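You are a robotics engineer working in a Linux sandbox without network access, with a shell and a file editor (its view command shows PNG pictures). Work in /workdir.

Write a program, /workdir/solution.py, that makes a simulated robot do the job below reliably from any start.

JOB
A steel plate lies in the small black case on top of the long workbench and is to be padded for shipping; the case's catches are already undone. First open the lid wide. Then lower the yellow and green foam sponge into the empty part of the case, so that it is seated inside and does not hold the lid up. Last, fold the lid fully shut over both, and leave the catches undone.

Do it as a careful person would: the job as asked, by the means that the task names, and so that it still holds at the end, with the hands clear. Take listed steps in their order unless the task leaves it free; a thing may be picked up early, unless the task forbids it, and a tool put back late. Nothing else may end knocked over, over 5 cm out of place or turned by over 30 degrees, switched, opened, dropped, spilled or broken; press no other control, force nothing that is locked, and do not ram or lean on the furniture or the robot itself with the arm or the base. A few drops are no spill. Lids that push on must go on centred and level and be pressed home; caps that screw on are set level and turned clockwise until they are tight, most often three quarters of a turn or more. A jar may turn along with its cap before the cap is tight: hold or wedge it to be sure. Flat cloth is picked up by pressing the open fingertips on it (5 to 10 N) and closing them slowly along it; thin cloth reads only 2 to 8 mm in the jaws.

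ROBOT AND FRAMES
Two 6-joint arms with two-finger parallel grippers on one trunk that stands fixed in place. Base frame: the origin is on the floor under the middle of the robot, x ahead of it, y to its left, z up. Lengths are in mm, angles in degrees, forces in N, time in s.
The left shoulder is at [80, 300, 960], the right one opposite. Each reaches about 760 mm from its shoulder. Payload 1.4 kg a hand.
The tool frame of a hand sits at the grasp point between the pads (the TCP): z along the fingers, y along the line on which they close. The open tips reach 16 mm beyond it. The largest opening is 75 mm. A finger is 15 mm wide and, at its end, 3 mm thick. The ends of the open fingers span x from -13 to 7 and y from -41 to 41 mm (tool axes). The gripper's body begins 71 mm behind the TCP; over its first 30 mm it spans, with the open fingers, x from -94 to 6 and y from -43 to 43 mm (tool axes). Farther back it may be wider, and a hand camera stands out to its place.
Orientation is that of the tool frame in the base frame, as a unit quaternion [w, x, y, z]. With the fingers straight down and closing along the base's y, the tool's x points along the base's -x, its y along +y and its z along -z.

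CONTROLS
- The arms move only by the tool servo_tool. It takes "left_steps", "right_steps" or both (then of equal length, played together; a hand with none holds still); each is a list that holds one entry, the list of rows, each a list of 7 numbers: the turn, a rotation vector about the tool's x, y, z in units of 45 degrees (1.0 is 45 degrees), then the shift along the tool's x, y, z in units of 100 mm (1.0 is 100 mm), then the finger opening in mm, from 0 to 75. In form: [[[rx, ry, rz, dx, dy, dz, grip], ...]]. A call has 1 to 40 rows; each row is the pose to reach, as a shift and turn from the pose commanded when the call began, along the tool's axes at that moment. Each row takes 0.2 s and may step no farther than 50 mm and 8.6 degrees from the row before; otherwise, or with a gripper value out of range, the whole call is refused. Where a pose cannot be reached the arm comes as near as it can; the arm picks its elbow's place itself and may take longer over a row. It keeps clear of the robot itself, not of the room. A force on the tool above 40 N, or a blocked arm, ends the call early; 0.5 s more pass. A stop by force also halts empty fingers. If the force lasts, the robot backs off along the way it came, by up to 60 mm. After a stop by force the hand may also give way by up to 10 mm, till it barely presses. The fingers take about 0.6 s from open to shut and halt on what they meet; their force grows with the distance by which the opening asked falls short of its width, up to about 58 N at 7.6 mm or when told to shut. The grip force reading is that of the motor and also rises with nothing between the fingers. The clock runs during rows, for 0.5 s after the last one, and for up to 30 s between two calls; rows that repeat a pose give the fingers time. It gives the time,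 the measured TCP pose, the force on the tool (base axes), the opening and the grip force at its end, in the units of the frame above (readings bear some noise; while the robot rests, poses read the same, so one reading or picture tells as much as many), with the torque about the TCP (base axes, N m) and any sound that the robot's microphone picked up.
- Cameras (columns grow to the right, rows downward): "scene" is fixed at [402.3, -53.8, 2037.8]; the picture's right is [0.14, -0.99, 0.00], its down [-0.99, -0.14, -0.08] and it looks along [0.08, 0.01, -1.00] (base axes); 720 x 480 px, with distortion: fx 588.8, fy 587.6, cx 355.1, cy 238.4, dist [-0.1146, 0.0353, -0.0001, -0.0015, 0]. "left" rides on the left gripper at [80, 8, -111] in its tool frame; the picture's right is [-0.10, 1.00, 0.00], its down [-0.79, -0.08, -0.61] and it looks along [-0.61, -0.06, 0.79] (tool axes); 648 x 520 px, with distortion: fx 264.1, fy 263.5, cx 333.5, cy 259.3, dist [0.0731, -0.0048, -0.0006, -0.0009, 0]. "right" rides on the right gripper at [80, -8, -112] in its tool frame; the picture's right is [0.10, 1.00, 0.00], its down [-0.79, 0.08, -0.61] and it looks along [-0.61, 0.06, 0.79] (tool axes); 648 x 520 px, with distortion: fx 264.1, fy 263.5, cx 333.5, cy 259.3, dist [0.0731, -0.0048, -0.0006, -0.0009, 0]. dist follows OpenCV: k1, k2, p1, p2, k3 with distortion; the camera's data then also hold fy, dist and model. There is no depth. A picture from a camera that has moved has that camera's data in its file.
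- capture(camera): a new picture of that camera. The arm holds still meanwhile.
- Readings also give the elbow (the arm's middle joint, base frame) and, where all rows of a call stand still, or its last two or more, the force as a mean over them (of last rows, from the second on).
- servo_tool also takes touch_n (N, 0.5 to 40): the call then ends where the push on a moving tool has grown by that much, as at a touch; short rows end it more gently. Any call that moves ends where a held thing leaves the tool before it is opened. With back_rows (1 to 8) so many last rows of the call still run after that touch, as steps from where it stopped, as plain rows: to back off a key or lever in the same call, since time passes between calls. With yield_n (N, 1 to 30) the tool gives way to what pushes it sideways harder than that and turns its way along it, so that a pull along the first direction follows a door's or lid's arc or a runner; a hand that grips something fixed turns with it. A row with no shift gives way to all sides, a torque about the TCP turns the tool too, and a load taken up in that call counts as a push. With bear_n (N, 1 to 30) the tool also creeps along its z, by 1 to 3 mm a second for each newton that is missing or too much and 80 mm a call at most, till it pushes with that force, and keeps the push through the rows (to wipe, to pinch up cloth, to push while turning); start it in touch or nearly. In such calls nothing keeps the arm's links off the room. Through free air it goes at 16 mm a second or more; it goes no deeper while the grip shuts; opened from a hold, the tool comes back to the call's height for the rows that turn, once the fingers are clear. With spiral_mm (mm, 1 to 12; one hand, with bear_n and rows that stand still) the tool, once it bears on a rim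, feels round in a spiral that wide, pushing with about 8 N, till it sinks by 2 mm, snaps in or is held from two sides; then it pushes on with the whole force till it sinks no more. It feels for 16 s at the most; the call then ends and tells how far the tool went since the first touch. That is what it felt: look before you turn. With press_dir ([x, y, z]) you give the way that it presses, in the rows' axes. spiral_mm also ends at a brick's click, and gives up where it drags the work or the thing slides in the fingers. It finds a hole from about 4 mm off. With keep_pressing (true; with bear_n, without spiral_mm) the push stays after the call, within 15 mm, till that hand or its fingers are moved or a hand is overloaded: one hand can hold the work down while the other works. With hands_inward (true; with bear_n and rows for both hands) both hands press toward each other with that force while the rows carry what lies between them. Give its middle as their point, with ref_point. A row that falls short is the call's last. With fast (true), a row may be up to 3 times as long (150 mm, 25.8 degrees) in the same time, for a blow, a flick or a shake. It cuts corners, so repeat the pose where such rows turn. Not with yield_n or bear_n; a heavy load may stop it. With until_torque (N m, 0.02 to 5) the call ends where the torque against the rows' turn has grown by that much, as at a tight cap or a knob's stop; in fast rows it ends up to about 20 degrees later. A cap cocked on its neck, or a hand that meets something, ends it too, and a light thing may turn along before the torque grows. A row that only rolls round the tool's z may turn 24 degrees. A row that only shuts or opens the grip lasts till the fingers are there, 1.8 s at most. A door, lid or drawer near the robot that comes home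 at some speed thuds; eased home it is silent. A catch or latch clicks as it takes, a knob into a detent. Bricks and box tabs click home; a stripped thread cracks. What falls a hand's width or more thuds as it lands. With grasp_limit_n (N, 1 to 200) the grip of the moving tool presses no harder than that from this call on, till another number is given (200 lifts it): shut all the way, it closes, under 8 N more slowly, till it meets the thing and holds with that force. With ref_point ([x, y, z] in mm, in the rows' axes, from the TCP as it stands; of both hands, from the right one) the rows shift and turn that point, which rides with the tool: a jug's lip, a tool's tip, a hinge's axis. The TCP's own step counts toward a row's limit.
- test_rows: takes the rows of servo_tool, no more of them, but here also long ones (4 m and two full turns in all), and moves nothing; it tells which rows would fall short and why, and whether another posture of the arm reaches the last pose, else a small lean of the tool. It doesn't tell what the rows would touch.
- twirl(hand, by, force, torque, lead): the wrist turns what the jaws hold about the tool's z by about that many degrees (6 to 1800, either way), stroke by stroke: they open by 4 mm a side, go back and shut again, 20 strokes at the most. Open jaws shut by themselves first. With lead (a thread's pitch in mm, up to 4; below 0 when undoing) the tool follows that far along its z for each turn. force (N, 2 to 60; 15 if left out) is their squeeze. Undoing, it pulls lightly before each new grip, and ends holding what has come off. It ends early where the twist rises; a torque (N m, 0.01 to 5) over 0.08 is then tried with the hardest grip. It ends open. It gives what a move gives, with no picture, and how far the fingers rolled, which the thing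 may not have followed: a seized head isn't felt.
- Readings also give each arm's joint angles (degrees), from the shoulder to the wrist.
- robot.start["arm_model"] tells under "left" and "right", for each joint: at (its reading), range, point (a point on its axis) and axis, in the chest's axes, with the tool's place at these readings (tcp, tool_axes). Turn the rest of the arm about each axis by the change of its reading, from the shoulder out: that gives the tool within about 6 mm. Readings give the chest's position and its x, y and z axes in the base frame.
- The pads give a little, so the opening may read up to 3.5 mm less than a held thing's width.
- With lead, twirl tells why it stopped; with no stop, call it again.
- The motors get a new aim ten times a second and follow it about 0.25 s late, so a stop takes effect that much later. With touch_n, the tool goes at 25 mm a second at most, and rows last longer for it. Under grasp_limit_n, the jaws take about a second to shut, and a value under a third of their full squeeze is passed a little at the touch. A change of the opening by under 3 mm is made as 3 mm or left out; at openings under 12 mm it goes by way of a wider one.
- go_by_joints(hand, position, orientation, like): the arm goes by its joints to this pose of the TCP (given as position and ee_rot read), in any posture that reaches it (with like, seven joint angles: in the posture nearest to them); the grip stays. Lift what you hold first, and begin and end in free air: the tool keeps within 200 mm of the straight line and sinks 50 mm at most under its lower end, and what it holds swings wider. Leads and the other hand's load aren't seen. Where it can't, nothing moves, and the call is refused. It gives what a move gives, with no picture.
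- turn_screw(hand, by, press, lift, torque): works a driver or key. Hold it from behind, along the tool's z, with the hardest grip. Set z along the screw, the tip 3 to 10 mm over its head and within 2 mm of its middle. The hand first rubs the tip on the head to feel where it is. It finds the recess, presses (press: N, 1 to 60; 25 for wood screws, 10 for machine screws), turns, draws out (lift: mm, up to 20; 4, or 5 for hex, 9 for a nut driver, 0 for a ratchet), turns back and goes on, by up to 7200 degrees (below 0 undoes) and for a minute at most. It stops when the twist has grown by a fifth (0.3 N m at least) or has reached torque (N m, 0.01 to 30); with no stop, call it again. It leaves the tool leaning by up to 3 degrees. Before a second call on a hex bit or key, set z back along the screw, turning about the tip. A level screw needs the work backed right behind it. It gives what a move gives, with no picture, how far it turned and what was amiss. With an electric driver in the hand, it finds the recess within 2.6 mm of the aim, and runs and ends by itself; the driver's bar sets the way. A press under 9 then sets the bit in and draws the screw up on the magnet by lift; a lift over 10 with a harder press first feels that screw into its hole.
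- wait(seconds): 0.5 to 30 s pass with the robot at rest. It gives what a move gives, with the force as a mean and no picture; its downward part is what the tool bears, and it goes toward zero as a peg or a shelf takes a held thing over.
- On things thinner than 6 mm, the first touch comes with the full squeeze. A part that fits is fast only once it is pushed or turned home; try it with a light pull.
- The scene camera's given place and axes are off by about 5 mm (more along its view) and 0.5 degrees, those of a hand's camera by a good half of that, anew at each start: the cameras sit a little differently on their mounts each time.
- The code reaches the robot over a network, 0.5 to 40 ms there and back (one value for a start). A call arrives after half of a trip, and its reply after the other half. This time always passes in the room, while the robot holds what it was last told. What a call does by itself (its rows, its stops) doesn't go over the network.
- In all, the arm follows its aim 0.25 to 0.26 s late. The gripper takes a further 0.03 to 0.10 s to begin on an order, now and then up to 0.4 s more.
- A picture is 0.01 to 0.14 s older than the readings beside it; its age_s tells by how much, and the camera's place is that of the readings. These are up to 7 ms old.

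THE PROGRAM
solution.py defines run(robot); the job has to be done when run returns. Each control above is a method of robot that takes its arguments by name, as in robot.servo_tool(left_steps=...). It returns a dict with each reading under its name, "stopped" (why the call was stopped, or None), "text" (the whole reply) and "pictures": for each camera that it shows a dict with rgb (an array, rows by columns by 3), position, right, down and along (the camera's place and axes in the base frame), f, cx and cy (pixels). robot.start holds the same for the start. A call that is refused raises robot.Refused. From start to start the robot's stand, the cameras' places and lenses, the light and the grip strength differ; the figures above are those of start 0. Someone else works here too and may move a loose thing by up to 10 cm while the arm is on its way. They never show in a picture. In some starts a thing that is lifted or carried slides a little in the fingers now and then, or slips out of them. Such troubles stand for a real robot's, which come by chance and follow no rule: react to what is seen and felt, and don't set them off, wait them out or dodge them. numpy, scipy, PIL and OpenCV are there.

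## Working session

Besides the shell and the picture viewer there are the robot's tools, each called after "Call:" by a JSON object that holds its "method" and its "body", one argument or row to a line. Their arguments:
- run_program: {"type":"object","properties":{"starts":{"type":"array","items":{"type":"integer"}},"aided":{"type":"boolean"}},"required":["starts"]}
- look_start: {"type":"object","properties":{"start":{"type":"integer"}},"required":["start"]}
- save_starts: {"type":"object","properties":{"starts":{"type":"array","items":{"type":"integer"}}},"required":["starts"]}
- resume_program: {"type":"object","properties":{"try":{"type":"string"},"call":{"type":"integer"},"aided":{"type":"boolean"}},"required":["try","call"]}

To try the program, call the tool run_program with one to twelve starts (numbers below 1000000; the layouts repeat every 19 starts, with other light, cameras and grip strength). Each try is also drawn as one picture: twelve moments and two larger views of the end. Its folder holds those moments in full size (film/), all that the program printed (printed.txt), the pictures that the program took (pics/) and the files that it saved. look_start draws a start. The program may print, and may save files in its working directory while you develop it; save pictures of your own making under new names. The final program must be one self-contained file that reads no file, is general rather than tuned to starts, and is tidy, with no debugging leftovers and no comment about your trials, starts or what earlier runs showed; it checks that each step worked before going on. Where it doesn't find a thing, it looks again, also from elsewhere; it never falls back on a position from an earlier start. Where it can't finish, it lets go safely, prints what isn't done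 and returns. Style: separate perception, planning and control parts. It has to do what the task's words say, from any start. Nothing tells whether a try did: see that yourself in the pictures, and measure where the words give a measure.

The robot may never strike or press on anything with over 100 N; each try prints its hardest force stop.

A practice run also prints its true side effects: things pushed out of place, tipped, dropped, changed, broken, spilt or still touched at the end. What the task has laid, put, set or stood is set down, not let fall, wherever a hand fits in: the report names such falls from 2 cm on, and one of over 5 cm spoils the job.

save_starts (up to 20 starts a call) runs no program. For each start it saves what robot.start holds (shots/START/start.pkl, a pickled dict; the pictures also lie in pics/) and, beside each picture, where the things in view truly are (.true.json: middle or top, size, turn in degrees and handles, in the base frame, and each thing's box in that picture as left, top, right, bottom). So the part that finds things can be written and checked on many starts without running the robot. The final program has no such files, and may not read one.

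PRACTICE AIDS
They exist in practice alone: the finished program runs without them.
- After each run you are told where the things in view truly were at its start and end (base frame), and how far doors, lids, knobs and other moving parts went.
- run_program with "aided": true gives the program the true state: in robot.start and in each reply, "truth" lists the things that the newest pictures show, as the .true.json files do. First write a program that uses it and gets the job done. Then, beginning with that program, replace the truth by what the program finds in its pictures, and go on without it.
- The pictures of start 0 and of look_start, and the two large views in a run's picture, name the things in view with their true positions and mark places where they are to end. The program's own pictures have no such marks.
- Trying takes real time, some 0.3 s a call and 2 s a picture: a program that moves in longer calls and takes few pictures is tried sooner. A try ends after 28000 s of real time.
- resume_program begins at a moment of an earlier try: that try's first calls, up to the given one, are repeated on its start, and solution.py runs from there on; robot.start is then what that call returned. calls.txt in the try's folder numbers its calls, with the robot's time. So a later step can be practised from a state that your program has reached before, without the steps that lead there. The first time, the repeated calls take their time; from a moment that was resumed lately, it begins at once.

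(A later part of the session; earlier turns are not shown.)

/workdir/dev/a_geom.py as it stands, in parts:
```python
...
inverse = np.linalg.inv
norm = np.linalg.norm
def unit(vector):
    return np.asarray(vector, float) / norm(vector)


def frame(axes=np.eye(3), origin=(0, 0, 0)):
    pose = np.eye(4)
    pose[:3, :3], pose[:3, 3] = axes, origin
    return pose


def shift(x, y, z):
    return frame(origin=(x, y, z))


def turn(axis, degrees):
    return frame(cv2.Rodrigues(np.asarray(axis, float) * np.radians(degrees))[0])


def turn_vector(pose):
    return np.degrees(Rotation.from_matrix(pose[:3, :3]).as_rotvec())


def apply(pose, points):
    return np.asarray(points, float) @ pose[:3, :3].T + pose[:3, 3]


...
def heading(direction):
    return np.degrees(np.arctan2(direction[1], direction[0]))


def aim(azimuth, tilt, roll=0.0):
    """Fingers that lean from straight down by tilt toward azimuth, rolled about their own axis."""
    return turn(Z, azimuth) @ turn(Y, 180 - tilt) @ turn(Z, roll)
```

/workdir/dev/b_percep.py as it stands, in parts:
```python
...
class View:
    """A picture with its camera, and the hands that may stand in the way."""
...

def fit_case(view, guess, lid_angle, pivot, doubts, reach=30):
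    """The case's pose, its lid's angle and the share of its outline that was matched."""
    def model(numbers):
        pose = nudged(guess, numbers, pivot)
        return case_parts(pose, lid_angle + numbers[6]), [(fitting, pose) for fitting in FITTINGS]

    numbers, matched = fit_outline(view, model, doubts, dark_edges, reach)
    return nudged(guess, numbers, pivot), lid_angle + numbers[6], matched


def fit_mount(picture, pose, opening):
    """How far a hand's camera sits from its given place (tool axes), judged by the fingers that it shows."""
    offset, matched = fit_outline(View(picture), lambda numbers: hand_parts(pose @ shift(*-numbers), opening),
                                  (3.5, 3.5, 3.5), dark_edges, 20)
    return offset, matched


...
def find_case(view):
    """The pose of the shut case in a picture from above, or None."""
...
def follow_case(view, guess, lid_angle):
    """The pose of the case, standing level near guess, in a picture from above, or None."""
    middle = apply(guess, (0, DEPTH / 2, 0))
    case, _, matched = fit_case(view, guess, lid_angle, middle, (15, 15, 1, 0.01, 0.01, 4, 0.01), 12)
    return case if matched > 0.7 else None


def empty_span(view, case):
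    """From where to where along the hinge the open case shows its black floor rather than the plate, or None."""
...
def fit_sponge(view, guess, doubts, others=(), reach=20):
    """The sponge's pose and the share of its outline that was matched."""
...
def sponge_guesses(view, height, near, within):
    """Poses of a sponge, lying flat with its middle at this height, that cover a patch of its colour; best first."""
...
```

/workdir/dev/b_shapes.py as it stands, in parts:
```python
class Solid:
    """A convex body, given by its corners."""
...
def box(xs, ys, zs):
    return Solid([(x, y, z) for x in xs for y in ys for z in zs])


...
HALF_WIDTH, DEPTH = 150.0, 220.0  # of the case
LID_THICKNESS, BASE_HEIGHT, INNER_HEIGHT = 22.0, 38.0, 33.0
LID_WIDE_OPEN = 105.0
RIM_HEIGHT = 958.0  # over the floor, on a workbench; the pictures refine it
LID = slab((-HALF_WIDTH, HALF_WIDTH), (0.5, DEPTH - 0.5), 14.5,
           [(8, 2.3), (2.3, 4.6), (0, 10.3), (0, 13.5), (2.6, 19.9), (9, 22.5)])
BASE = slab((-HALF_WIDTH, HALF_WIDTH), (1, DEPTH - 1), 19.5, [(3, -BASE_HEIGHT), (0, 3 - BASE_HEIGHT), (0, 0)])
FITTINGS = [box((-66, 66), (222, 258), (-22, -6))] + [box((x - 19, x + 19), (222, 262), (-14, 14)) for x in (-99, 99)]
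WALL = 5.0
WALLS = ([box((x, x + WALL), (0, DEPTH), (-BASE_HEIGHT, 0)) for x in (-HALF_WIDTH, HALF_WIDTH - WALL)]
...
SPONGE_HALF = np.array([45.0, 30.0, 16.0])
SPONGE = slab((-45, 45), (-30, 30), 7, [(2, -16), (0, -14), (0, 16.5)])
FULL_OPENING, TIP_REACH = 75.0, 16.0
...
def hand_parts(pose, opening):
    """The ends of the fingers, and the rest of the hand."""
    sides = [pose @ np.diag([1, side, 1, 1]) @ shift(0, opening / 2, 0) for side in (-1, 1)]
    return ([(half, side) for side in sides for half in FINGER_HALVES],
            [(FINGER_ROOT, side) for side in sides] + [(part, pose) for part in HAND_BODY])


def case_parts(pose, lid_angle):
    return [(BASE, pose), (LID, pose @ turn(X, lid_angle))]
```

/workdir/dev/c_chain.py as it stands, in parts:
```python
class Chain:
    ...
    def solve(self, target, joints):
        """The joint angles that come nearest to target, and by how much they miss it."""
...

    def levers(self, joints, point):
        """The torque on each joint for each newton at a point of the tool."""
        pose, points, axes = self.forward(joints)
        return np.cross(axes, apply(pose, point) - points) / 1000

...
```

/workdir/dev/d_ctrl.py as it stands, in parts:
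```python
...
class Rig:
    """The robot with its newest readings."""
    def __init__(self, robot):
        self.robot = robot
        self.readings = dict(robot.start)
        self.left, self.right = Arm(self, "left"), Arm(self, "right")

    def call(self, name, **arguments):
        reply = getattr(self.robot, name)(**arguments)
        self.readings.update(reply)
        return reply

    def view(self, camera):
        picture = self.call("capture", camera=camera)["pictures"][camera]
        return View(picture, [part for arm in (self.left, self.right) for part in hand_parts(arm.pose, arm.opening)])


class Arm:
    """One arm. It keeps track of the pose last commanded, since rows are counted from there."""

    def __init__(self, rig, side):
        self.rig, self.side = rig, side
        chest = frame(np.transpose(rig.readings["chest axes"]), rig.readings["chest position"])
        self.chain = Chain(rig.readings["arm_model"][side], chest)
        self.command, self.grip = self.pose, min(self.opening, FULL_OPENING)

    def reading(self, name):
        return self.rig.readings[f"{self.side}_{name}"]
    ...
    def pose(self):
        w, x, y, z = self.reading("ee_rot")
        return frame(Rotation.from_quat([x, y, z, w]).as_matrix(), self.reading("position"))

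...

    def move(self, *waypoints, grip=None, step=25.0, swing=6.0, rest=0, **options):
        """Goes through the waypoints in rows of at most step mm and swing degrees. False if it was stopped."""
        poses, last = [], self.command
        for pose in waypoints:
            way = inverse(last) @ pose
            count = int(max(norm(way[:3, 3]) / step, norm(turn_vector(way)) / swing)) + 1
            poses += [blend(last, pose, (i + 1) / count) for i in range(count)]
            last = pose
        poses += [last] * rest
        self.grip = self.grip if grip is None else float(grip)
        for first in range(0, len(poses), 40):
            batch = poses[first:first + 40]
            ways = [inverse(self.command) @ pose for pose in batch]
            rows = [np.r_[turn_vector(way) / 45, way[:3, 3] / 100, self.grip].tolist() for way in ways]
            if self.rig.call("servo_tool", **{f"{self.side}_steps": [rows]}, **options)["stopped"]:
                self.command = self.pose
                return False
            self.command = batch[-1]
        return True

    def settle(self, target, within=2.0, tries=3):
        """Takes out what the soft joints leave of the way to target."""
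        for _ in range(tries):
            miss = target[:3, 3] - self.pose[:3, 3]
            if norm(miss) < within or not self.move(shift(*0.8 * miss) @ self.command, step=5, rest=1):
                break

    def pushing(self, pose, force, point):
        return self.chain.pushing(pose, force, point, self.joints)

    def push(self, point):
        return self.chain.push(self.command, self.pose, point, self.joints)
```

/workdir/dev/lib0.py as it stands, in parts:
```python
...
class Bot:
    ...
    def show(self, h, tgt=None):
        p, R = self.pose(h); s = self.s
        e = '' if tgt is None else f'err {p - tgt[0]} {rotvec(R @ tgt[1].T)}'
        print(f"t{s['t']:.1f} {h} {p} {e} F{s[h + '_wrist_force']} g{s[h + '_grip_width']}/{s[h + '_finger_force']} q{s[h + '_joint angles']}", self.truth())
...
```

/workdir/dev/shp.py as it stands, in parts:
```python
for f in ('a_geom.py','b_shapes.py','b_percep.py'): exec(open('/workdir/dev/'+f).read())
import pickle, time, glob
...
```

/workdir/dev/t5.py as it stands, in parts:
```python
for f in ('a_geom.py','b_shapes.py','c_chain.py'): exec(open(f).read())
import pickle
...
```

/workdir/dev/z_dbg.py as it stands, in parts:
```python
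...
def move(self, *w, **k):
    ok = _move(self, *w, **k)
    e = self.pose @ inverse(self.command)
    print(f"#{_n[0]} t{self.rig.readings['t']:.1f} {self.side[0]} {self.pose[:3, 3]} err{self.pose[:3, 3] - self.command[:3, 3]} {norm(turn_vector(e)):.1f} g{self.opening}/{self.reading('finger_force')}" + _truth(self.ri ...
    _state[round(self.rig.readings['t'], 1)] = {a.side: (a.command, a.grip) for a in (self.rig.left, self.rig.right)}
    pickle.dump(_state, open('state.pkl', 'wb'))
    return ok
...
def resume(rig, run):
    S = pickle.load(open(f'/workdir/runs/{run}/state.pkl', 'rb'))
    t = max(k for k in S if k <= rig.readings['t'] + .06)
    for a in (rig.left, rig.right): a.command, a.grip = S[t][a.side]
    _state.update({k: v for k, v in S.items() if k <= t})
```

View /tmp/a.png

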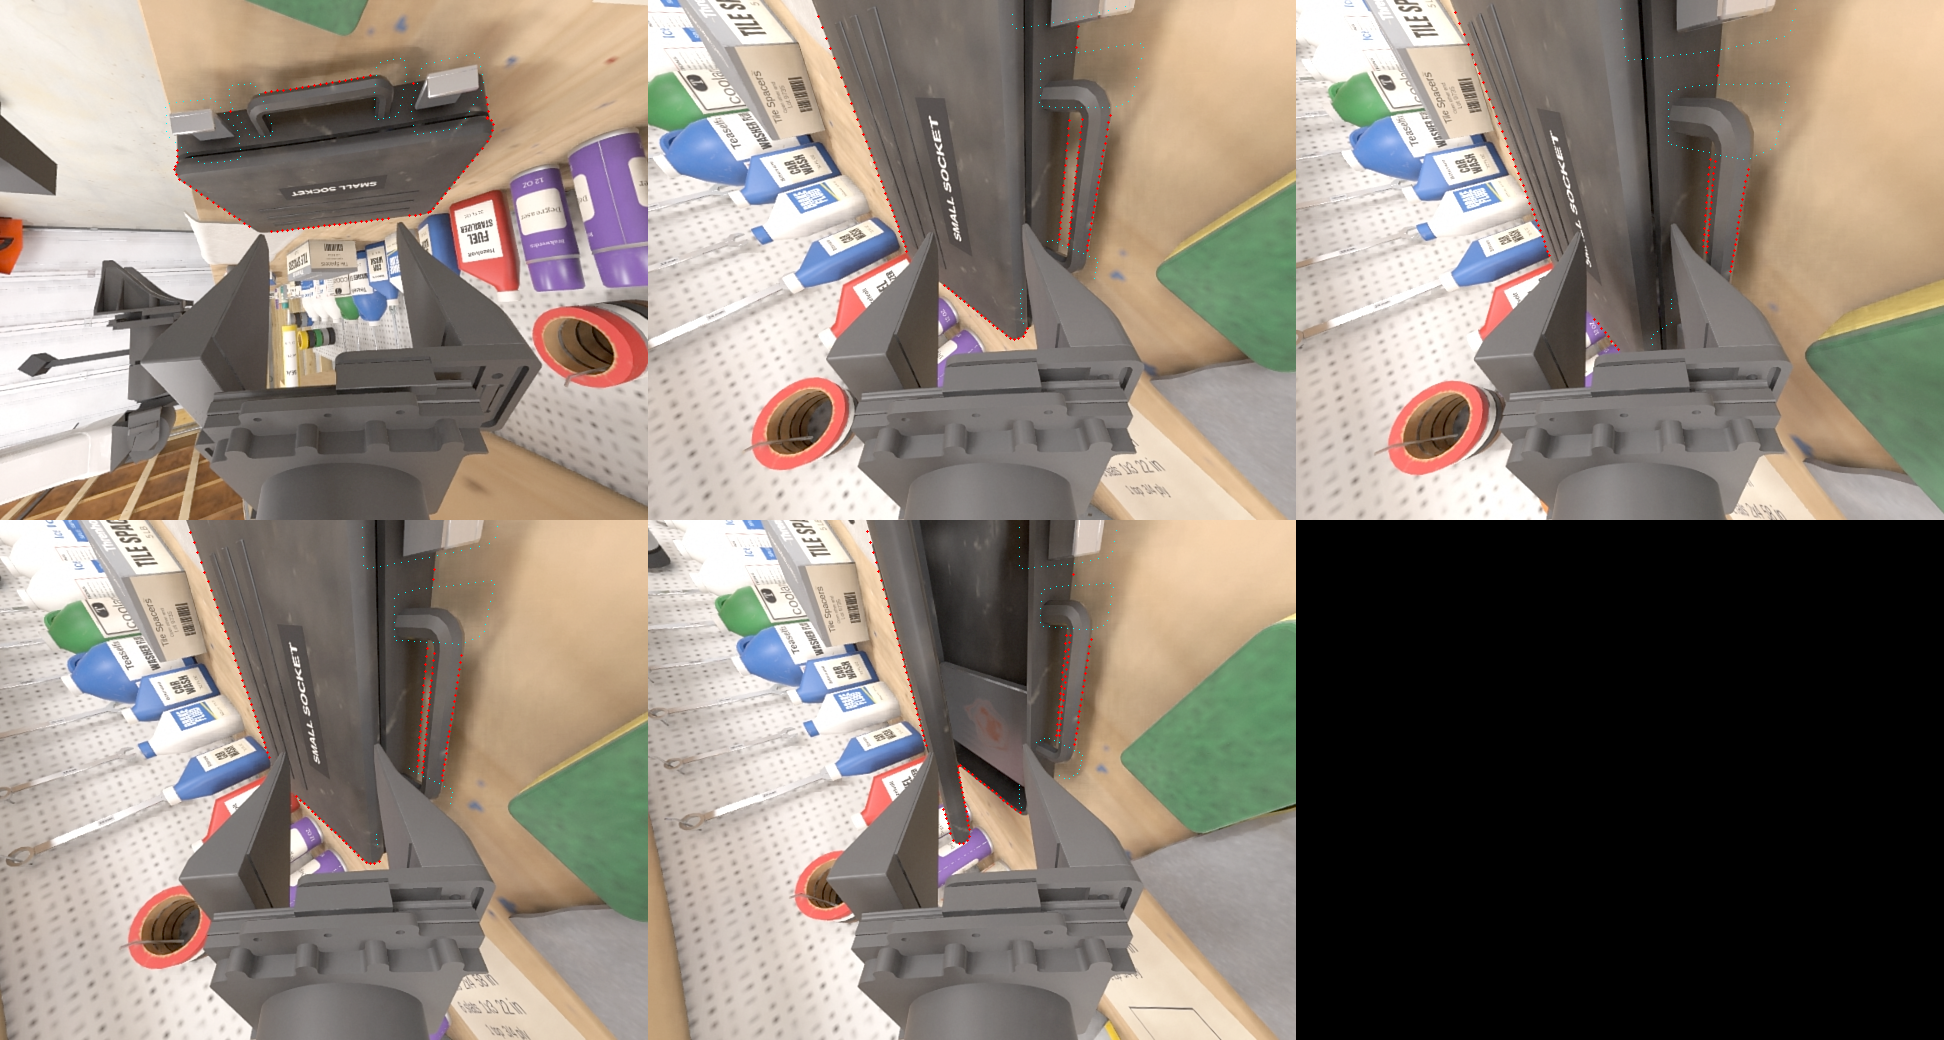

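```bash
cd /workdir/dev; python3 - <<'EOF'
s=open('b_shapes.py').read()
a=s.index('FITTINGS ='); b=s.index('WALL = 5')
s=s[:a]+'''HANDLE = Solid([(x, 247.5 + 5.8 * np.cos(angle), -15 + 7.8 * np.sin(angle))
                for x in (-50, 50) for angle in np.radians(np.arange(0, 360, 45))])
FITTINGS = ([box((x - 9, x + 9), (219, 256), (-22, -7)) for x in (-56, 56)]  # the handle's bends
            + [box((x - 20, x + 20), (219, 262), (-12, 14)) for x in (-99, 99)])  # the undone catches
'''+s[b:]
s=s.replace("return [(BASE, pose), (LID, pose @ turn(X, lid_angle))]","return [(BASE, pose), (HANDLE, pose), (LID, pose @ turn(X, lid_angle))]")
open('b_shapes.py','w').write(s)

s=open('b_percep.py').read()
s=s.replace('''def fit_case(view, guess, lid_angle, pivot, doubts, reach=30):''','''def fit_case(view, guess, lid_angle, pivot, doubts, reach, others=()):''')
s=s.replace("[(fitting, pose) for fitting in FITTINGS]\n","[(fitting, pose) for fitting in FITTINGS] + list(others)\n")
s=s.replace("return case if matched > 0.7 else None","return case if matched > 0.62 else None")
s+='''

def find_sponge(view, height, near, within, doubts, reach):
    """The pose of the sponge, its middle at about this height, or None."""
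    guesses = [pose for overlap, pose in sponge_guesses(view, height, near, within)[:3] if overlap > 0.45]
    sponge, matched = max((fit_sponge(view, guess, doubts, reach=reach) for guess in guesses),
                          key=lambda fit: fit[1], default=(None, 0))
    return sponge if matched > 0.55 else None
'''
open('b_percep.py','w').write(s)

s=open('d_ctrl.py').read()
a=s.index('    def view(self'); b=s.index('class Arm')
s=s[:a]+'''    def view(self, camera):
        picture = self.call("capture", camera=camera)["pictures"][camera]
        hands = [part for arm in self.arms.values() for group in hand_parts(arm.pose, arm.opening) for part in group]
        return View(picture, hands, self.arms[camera].camera_offset(picture) if camera in self.arms else 0)


'''+s[b:]
s=s.replace('''        self.left, self.right = Arm(self, "left"), Arm(self, "right")
''','''        self.arms = {side: Arm(self, side) for side in ("left", "right")}
''')
s=s.replace('''min(self.opening, FULL_OPENING)
''','''min(self.opening, FULL_OPENING)
        self.mount, self.mount_matched = np.zeros(3), 0.5
''')
s=s.replace('''    def move(self''','''    def camera_offset(self, picture):
        """What to add to the given place of this hand's camera; it is measured till a picture shows the fingers well."""
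        if self.mount_matched < 0.88:
            mount, matched = fit_mount(picture, self.pose, self.opening)
            if matched > self.mount_matched:
                self.mount, self.mount_matched = mount, matched
        return self.pose[:3, :3] @ self.mount

    def move(self''')
s=s.replace('''            if self.rig.call("servo_tool", **{f"{self.side}_steps": [rows]}, **options)["stopped"]:
''','''            reply = self.rig.call("servo_tool", **{f"{self.side}_steps": [rows]}, **options)
            if reply["stopped"] or any("out of reach" in name for name in reply):
''')
a=s.index('    def settle'); b=s.index('    def pushing')
s=s[:a]+'''    def glide(self, target, step=6.0, within=2.0, tries=4):
        """Goes to a pose nearby and takes out what the soft joints leave of the way."""
        for share in [1.0] + [0.8] * (tries - 1):
            miss = target[:3, 3] - self.pose[:3, 3]
            if share < 1 and norm(miss) < within:
                break
            if not self.move(frame(target[:3, :3], self.command[:3, 3] + share * miss), step=step, rest=1):
                return False
        return True

'''+s[b:]
open('d_ctrl.py','w').write(s)

s=open('z_dbg.py').read()
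s=s.replace("(self.rig.left, self.rig.right)","self.rig.arms.values()").replace("(rig.left, rig.right)","rig.arms.values()")
s+='''
def _wrap(name, show):
    f = globals()[name]
    def g(*a, **k):
        r = f(*a, **k); print('   ', name, show(r, *a)); return r
    globals()[name] = g
_wrap('fit_mount', lambda r, *a: f'{r[0]} {r[1]:.2f}')
_wrap('fit_case', lambda r, v, G, ang, piv, *a: f'{apply(r[0] @ inverse(G), piv) - piv} {turn_vector(r[0] @ inverse(G))} ang {r[1]:.1f} m {r[2]:.2f} pivot in case {apply(inverse(r[0]), piv)}')
_wrap('fit_sponge', lambda r, v, G, *a: f'{r[0][:3, 3]} d{r[0][:3, 3] - G[:3, 3]} rot {turn_vector(r[0])} m {r[1]:.2f}')
_wrap('empty_span', lambda r, *a: r)
'''
open('z_dbg.py','w').write(s)
EOF
cat > c_plan.py <<'EOF'


# ======================================================================================
# Planning
# ======================================================================================

PARKED = {"left": shift(270, 400, 1015) @ aim(0, 15), "right": shift(270, -400, 1015) @ aim(0, 15)}

HOOK_OPENING = 50.0
HOOK_TIP = np.array([0.0, HOOK_OPENING / 2, TIP_REACH])  # the leading edge of the lower fingertip
FORK_WIDE, FORK_NARROW, FORK_DEPTH, FORK_RADIUS = 58.0, 31.0, 35.0, 185.0
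CARRY_CLEARANCE = 11.0  # of the sponge over the rim


def raised(pose, height):
    return shift(0, 0, height) @ pose


def hook_pose(case, y, z, lid_angle=0.0):
    """The left hand, one finger over the other, with the lower tip at (0, y, z) of the lid."""
    return frame(case[:3, :3], apply(case @ turn(X, lid_angle), (0, y, z))) @ aim(-90, 55, -90) @ shift(*-HOOK_TIP)


def fork_pose(case, lid_angle, depth, z=LID_THICKNESS / 2 + 1):
    """The right hand with a finger on either face of the lid, the tips this deep in from its near side."""
    tips = case @ turn(X, lid_angle) @ shift(depth - HALF_WIDTH, FORK_RADIUS, z)
    return tips @ aim(0, 84, -90) @ shift(0, 0, -TIP_REACH)


def fork_arc(case, start, end, depth):
    return [fork_pose(case, angle, depth) for angle in np.linspace(start, end, int(abs(end - start) / 2) + 2)[1:]]


def sponge_grip(tilt):
    """The tool in the sponge's frame: across its width, short of its middle, the tips well above what it lies on."""
    return shift(-20, 0, 11.5) @ aim(0, tilt)


def hover(grasp, back, up):
    return shift(*unit(grasp[:3, 2] * (1, 1, 0)) * -back + Z * up) @ grasp


def bed_pose(case, span):
    """Where the sponge is to lie: on the floor in the middle of the empty span, toward the front."""
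    return case @ shift(np.mean(span), 143, SPONGE_HALF[2] - INNER_HEIGHT) @ turn(Z, -90)


def facing(sponge, direction):
    """The same sponge, its x axis turned end for end if that brings it nearer to direction."""
    return sponge if sponge[:3, 0] @ direction > 0 else sponge @ turn(Z, 180)


def choose_tilt(chain, sponge, bed):
    """The steepest lean of the hand with which the arm comfortably reaches both the sponge and its bed."""
    def ease(tilt):
        grip = sponge_grip(tilt)
        return min(chain.ease(raised(place @ grip, up)) for place in (sponge, bed) for up in (0, 50))

    tilts = (30, 35, 40, 44, 48)
    return next((tilt for tilt in tilts if ease(tilt) > 30), max(tilts, key=ease))


def is_seated(sponge, case, span):
    """Whether the sponge's outline lies wholly over the empty part of the floor."""
    corners = apply(inverse(case) @ sponge, SPONGE.corners)[:, :2]
    return bool((corners > (span[0] - 3, WALL - 3)).all() and (corners < (span[1] + 3, DEPTH - WALL + 3)).all())
EOF
python3 - <<'EOF'
s=open('c_chain.py').read()
s=s.replace('''    def levers(''','''    def ease(self, target):
        """How many degrees the joints stay from their limits at target; below 0 if it is out of reach."""
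        start = self.home.copy()
        start[:4] = self.home[0] - heading(target[:3, 3] - self.points[0]) + heading(self.tool[:3, 3] - self.points[0]), 35, 90, 30
        joints, miss = self.solve(target, start)
        return -miss if miss > 0.5 else min((joints - self.limits[:, 0]).min(), (self.limits[:, 1] - joints).min())

    def levers(''')
open('c_chain.py','w').write(s)
EOF
cat > e_job.py <<'EOF'


# ======================================================================================
# The job
# ======================================================================================

# What a fit may change: shift (mm), turn and lid angle (degrees); and how far it searches (pixels).
ROUGH = (18, 18, 12, 4, 4, 4, 0.01), 60
FINE = (5, 5, 5, 1.5, 1.5, 1.5, 0.01), 14
FINE_AND_LID = (5, 5, 5, 1.5, 1.5, 1.5, 5), 20


class Trouble(Exception):
    """A step could not be done."""


class Job:
    def __init__(self, robot):
        self.rig = Rig(robot)
        self.left, self.right = self.rig.arms["left"], self.rig.arms["right"]
        self.case = None  # as the scene camera has it
        self.forked_case = None  # as the right hand has it: each hand's readings are off in their own way
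        self.span = None

    def sight_case(self, arm, guess, lid_angle, care, others=()):
        """The case and its lid's angle as this hand's camera shows them."""
        view, pivot, fits = self.rig.view(arm.side), arm.pose[:3, 3], []
        for offset in np.vstack([np.zeros(3), np.eye(3), -np.eye(3)]) * care[0][0]:
            fits.append(fit_case(view, shift(*offset) @ guess, lid_angle, pivot, *care, others))
            if fits[-1][2] > 0.82:
                break
        case, lid_angle, matched = max(fits, key=lambda fit: fit[2])
        return (case, lid_angle) if matched > 0.6 else (None, None)

    def prepare(self):
        for arm in (self.left, self.right):
            arm.camera_offset(self.rig.robot.start["pictures"][arm.side])
            arm.move(raised(arm.command, max(0, 1010 - arm.pose[2, 3])), PARKED[arm.side], grip=FULL_OPENING)
            self.rig.view(arm.side)
        self.case = find_case(self.rig.view("scene"))

    def prise_lid(self, start):
        left = self.left
        left.move(self.case @ shift(0, 285, 80) @ aim(-90, 45), grip=HOOK_OPENING)
        case, _ = self.sight_case(left, self.case, 0, ROUGH)
        left.move(hook_pose(case, 255, 70), hook_pose(case, 235, 25), step=15)
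        case, _ = self.sight_case(left, case, 0, FINE)
        left.move(hook_pose(case, 229, start + 12), step=6)
        left.glide(hook_pose(case, 226, start))
        def rep(): print('    tip', apply(inverse(case) @ left.pose, HOOK_TIP), 'felt', case[:3, :3].T @ left.push(HOOK_TIP))
        rep()

        def pressed(y, z, angle, inward, upward):
            force = (case @ turn(X, angle))[:3, :3] @ (0, -inward, upward)
            return left.pushing(hook_pose(case, y, z, angle), force, HOOK_TIP)

        left.move(pressed(DEPTH, start, 0, 2, 0), pressed(DEPTH, start, 0, 4, 0), step=3); rep()
        left.move(*[pressed(DEPTH, z, 0, 4, 1.5) for z in np.arange(start, 8, 2)], step=3); rep()
        left.move(*[pressed(DEPTH - 3, 0, angle, 4, 2) for angle in range(2, 16)], step=5); rep()
        _, y, z = apply(inverse(case) @ left.pose, HOOK_TIP)
        return case, heading((y, z))

    def open_lid(self):
        left, right = self.left, self.right
        right.move(self.case @ shift(-250, 150, 110) @ aim(0, 80, -90), fork_pose(self.case, 15, -50), grip=FORK_WIDE)
        case, _ = self.sight_case(right, self.case, 0, ROUGH)
        hooked_case, angle = self.prise_lid(-8)
        case, angle = self.sight_case(right, case, angle, FINE_AND_LID)
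        right.move(fork_pose(case, angle, -25), step=10)
        right.glide(fork_pose(case, angle, -10), within=3)
        case, angle = self.sight_case(right, case, angle, FINE_AND_LID)
        right.glide(fork_pose(case, angle, FORK_DEPTH), within=3)
        right.move(right.command, grip=FORK_NARROW)
        left.move(hook_pose(hooked_case, 240, 50), hook_pose(hooked_case, 290, 80), step=10)
        left.move(PARKED["left"], grip=FULL_OPENING)
        right.move(*fork_arc(case, angle, 80, FORK_DEPTH), step=15)
        case, _ = self.sight_case(right, case, 80, FINE_AND_LID)
        right.move(*fork_arc(case, 80, LID_WIDE_OPEN, FORK_DEPTH), step=6)
        right.move(right.command, grip=FORK_WIDE, rest=1)
        self.forked_case = case

    def pick_sponge(self, sponge):
        left = self.left
        sponge = facing(sponge, unit(sponge[:3, 3] - left.chain.points[0]))
        tilt = choose_tilt(left.chain, sponge, bed_pose(self.case, self.span))
        print('    tilt', tilt)
        grip = sponge_grip(tilt)
        left.move(hover(sponge @ grip, 60, 70), grip=FULL_OPENING)
        seen = find_sponge(self.rig.view("left"), sponge[2, 3], sponge[:3, 3], 160, (15, 15, 15, 4, 4, 10), 25)
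        sponge = facing(seen, sponge[:3, 0])
        left.move(hover(sponge @ grip, 15, 36), step=10)
        sponge, _ = fit_sponge(self.rig.view("left"), sponge, (8, 8, 8, 2, 2, 4))
        left.glide(hover(sponge @ grip, 5, 22), tries=1)
        left.glide(sponge @ grip)
        sponge, _ = fit_sponge(self.rig.view("left"), sponge, (8, 8, 8, 2, 2, 4))
        print('    tool in sponge', apply(inverse(sponge), left.pose[:3, 3]))
        left.move(left.command, grip=0, rest=4, grasp_limit_n=10)
        return inverse(left.pose) @ sponge

    def place_sponge(self, held):
        left = self.left
        lift = INNER_HEIGHT + CARRY_CLEARANCE
        left.move(raised(left.command, 25), step=8)
        held = inverse(left.pose) @ fit_sponge(self.rig.view("left"), left.pose @ held, (6, 6, 6, 8, 8, 8))[0]

        def tool(case, x, y, up):
            bed = bed_pose(case, self.span)
            return shift(*case[:3, :3] @ (x - np.mean(self.span), y - 143, up)) @ bed @ inverse(held)

        x = np.mean(self.span)
        left.move(tool(self.case, -20, 335, lift), step=12, swing=4)
        case, _ = self.sight_case(left, self.case, LID_WIDE_OPEN, ROUGH, [(SPONGE, left.pose @ held)])
        left.glide(tool(case, -20, 325, lift), within=3)
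        left.glide(tool(case, -25, 175, lift), step=10, tries=1)
        left.glide(tool(case, x, 143, lift), step=10, within=3)
        view = self.rig.view("left")
        held = inverse(left.pose) @ fit_sponge(view, left.pose @ held, (6, 6, 6, 8, 8, 8))[0]
        left.move(tool(case, x, 143, 18), step=6)
        left.glide(tool(case, x, 143, -5), step=4, tries=1)
        print('    sponge in case', apply(inverse(case), (left.pose @ held)[:3, 3]), 'felt', left.push(np.zeros(3)))
        left.move(left.command, grip=FULL_OPENING, rest=2)
        left.move(tool(case, x, 143, 25), tool(case, x, 160, 60), step=8)
        left.move(tool(case, x, 300, 90), PARKED["left"])

    def bed_sponge(self):
        view = self.rig.view("scene")
        self.case = follow_case(view, self.case, LID_WIDE_OPEN)
        self.span = empty_span(view, self.case)
        sponge = find_sponge(view, RIM_HEIGHT - BASE_HEIGHT + 16, self.case[:3, 3], 600, (10, 10, 1, 0.01, 0.01, 10), 6)
        self.place_sponge(self.pick_sponge(sponge))
        view = self.rig.view("scene")
        self.case = follow_case(view, self.case, LID_WIDE_OPEN)
        sponge = find_sponge(view, RIM_HEIGHT - INNER_HEIGHT + 16, self.case[:3, 3], 600, (10, 10, 1, 0.01, 0.01, 10), 6)
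        print('    seated', is_seated(sponge, self.case, self.span), apply(inverse(self.case), sponge[:3, 3]))

    def shut_lid(self):
        right = self.right
        case, _ = self.sight_case(right, self.forked_case, LID_WIDE_OPEN, FINE)
        right.glide(fork_pose(case, LID_WIDE_OPEN, FORK_DEPTH), within=3)
        right.move(right.command, grip=FORK_NARROW)
        right.move(*fork_arc(case, LID_WIDE_OPEN, 14, FORK_DEPTH), step=10)
        case, angle = self.sight_case(right, case, 14, FINE_AND_LID)
        right.glide(fork_pose(case, 8, 16), step=4)
        case, angle = self.sight_case(right, case, 7, FINE_AND_LID)
        right.glide(fork_pose(case, 0, 13, FORK_NARROW / 2 + 6), step=3)
        right.move(shift(*case[:3, :3] @ (-22, 0, 0)) @ right.command, step=3)
        right.move(fork_pose(case, 10, -50), step=10, grip=FORK_WIDE)
        case, angle = self.sight_case(right, case, 0, FINE_AND_LID)
        right.move(self.case @ shift(-250, 150, 110) @ aim(0, 80, -90))


def run(robot):
    job = Job(robot)
    job.prepare()
    job.open_lid()
    job.bed_sponge()
    job.shut_lid()
EOF
cat > mkd.sh <<'EOF'
#!/bin/bash
cd /workdir/dev; ./mk.sh a_geom.py b_shapes.py b_percep.py c_plan.py c_chain.py d_ctrl.py e_job.py "$@"
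EOF
chmod +x mkd.sh; ./mkd.sh z_dbg.py
```

```text
(no output)
```

Call:
{"method": "run_program", "body": {
  "starts": [1],
  "aided": true
}}

```text
start 1: the program ran to its end; ended at 128 s after 72 calls; force stops 0; side effects: none; picture: runs/014_start1/film.png
truly, at the start (base frame, mm): small socket case lid middle [580.0, -120.0, 969.0], turned to -0.0 degrees (shut 0.0, open 105.0); sponge middle [470.0, 90.0, 936.0]; oily rag middle [518.0, 230.0, 924.0], its own corners [[613.0, 332.0, 923.0], [417.0, 326.0, 925.0], [422.0, 129.0, 924.0], [619.0, 132.0, 923.0]], 100% lying open; small socket case right catch middle [428.0, -46.0, 953.0], turned to 80.0 degrees (shut 0.0, open 80.0); small socket case middle [571.0, -103.0, 939.0], turned -152.0 degrees; small socket case left catch middle [603.0, 47.0, 953.0], turned to 80.0 degrees (shut 0.0, open 80.0); bench mat middle [492.0, -651.0, 920.0], its own corners [[624.0, -397.0, 923.0], [376.0, -397.0, 903.0], [377.0, -897.0, 892.0], [617.0, -898.0, 923.0]], 96% lying open; steel plate middle [641.0, -88.0, 931.0], turned -62.0 degrees; nailer case left catch middle [546.0, -231.0, 540.0], turned to -0.0 degrees (shut 0.0, open 80.0)
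truly, at the end (base frame, mm): small socket case lid middle [580.0, -120.0, 969.0], turned to -0.0 degrees (shut 0.0, open 105.0); sponge middle [512.0, -136.0, 941.0]; small socket case top [580.0, -120.0, 925.0], turned -152.0 degrees; small socket case right catch middle [428.0, -46.0, 953.0], turned to 80.0 degrees (shut 0.0, open 80.0); small socket case middle [571.0, -103.0, 939.0], turned -152.0 degrees; oily rag middle [518.0, 230.0, 924.0], its own corners [[613.0, 332.0, 923.0], [417.0, 326.0, 925.0], [422.0, 129.0, 924.0], [619.0, 132.0, 923.0]], 100% lying open; steel plate middle [641.0, -88.0, 931.0], turned -62.0 degrees; small socket case left catch middle [603.0, 47.0, 953.0], turned to 80.0 degrees (shut 0.0, open 80.0); palm sander switch middle [570.0, 664.0, 1022.0], turned to -0.0 degrees (shut 0.0, open 50.0); palm sander middle [540.0, 746.0, 998.0], turned 20.0 degrees; sander pad middle [551.0, 721.0, 930.0], turned to 0.0 degrees (shut 0.0, open 360.0)
truly, parts that move: small socket case lid turns from 0 (shut) to 105 (open) degrees: -0 at the start, -0 to 105 on the way, -0 at the end; small socket case right catch turns from 0 (shut) to 80 (open) degrees: 80 at the start, 80 to 80 on the way, 80 at the end; small socket case left catch turns from 0 (shut) to 80 (open) degrees: 80 at the start, 80 to 80 on the way, 80 at the end; nailer case left catch turns from 0 (shut) to 80 (open) degrees: -0 at the start, -0 to -0 on the way, -0 at the end; palm sander switch turns from 0 (shut) to 50 (open) degrees: -0 at the start, -0 to -0 on the way, -0 at the end; sander pad turns from 0 (shut) to 360 (open) degrees: 0 at the start, 0 to 0 on the way, 0 at the end
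548.6 -329.5 1143.9] err[-1.4  2.2  0.7] 0.1 g58.0/0.0 lid=105 sp=[512, -136, 941],None case=[571, -103, 939],-152
#56 t101.2 r [ 548.5 -330.2 1143.9] err[-1.5  1.5  0.7] 0.1 g31.0/0.0 lid=105 sp=[512, -136, 941],None case=[571, -103, 939],-152
#58 t111.5 r [ 441.4 -125.7 1010.7] err[-1.   0.8 -3.2] 1.4 g31.0/0.3 lid=11 sp=[512, -136, 941],None case=[571, -103, 939],-152
    fit_case [-0.5 -0.1  1.8] [ 0.1 -0.2 -0.1] ang 12.4 m 0.71 pivot in case [-131.   177.6   53.1]
    fit_case [-2.6 -1.4  0.1] [-0.1 -0.3 -0.3] ang 12.9 m 0.71 pivot in case [-132.9  180.    55. ]
    fit_case [-1.8 -1.3  0.8] [-0.1 -0.4 -0.3] ang 12.8 m 0.72 pivot in case [-131.6  173.5   53.9]
    fit_case [-5.3 -1.9  1.5] [0.9 0.1 0.6] ang 11.0 m 0.82 pivot in case [-126.1  177.1   48.4]
    fit_case [-1.4  2.2  5.4] [ 0.7 -0.   0.5] ang 11.4 m 0.84 pivot in case [-127.   172.9   49.3]
#60 t113.9 r [ 418.1 -130.7  990.1] err[ -0.6  -0.3 -12.9] 2.7 g31.0/0.4 lid=3.4 sp=[512, -136, 941],None case=[571, -103, 939],-152
#61 t115.0 r [ 416.2 -131.9  993.7] err[ -2.2  -2.4 -17.1] 3.1 g31.0/0.7 lid=4.2 sp=[512, -136, 941],None case=[571, -103, 939],-152
#62 t116.2 r [ 416.  -131.5  994.8] err[ -3.6  -3.8 -20.9] 3.7 g31.0/1.0 lid=4.4 sp=[512, -136, 941],None case=[571, -103, 939],-152
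#63 t117.3 r [ 417.2 -130.9  997. ] err[ -3.7  -4.7 -22.8] 4.1 g31.0/0.9 lid=5.1 sp=[512, -136, 941],None case=[571, -103, 939],-152
    fit_case [-2.3  2.4  3.1] [0.3 0.2 0.5] ang 5.4 m 0.87 pivot in case [-150.2  177.4   33.2]
#65 t119.1 r [ 415.9 -126.   996.6] err[  0.6  -4.9 -12.8] 3.2 g31.0/0.7 lid=5.1 sp=[512, -136, 941],None case=[571, -103, 939],-152
#66 t120.4 r [ 412.4 -124.   991.6] err[ 0.6 -3.  -9.8] 2.5 g31.0/0.5 lid=3.4 sp=[512, -136, 941],None case=[571, -103, 939],-152
#67 t121.5 r [ 411.  -124.1  990.3] err[-0.1 -1.7 -7.1] 2.0 g31.0/0.1 lid=3 sp=[512, -136, 941],None case=[571, -103, 939],-152
#68 t122.7 r [ 411.4 -125.1  988. ] err[-0.1 -1.3 -6.5] 1.8 g31.0/0.1 lid=2.2 sp=[512, -136, 941],None case=[571, -103, 939],-152
#69 t124.8 r [ 393.4 -133.8  991. ] err[ 1.1  0.7 -3. ] 0.8 g31.0/0.0 lid=-0 sp=[512, -136, 941],None case=[571, -103, 939],-152
#70 t126.3 r [ 359.1 -158.9 1011.2] err[1.  1.3 3.2] 0.7 g58.0/0.0 lid=-0 sp=[512, -136, 941],None case=[571, -103, 939],-152
    fit_case [-2.2  1.5  0.5] [0.4 0.3 0.3] ang 0.0 m 0.93 pivot in case [-213.1  178.1   48.3]
#72 t127.7 r [ 345.  -206.7 1063.2] err[ 0.6  0.2 -4.2] 0.3 g58.0/0.1 lid=-0 sp=[512, -136, 941],None case=[571, -103, 939],-152
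```

```bash
cd /workdir; ls; ls dev; cat dev/mkd.sh; wc -l dev/[a-e]_*.py dev/z_dbg.py
```

```text
__pycache__
dev
pics
runs
shots
solution.py
start0
a_geom.py
b_percep.py
b_shapes.py
c_chain.py
c_plan.py
d_ctrl.py
e1.py
e10.py
e11.py
e2.py
e3.py
e4.py
e5.py
e6.py
e7.py
e8.py
e9.py
e_job.py
lib0.py
lib1.py
lib2.py
mk.sh
mkd.sh
mont.py
ov.py
p.sh
per0.py
shp.py
t1.py
t10.py
t11.py
t12.py
t13.py
t14.py
t15.py
t16.py
t2.py
t3.py
t4.py
t5.py
t6.py
t7.py
t8.py
t9.py
z_dbg.py
#!/bin/bash
cd /workdir/dev; ./mk.sh a_geom.py b_shapes.py b_percep.py c_plan.py c_chain.py d_ctrl.py e_job.py "$@"
   58 dev/a_geom.py
  252 dev/b_percep.py
   92 dev/b_shapes.py
   61 dev/c_chain.py
   66 dev/c_plan.py
   96 dev/d_ctrl.py
  157 dev/e_job.py
   54 dev/z_dbg.py
  836 total
```

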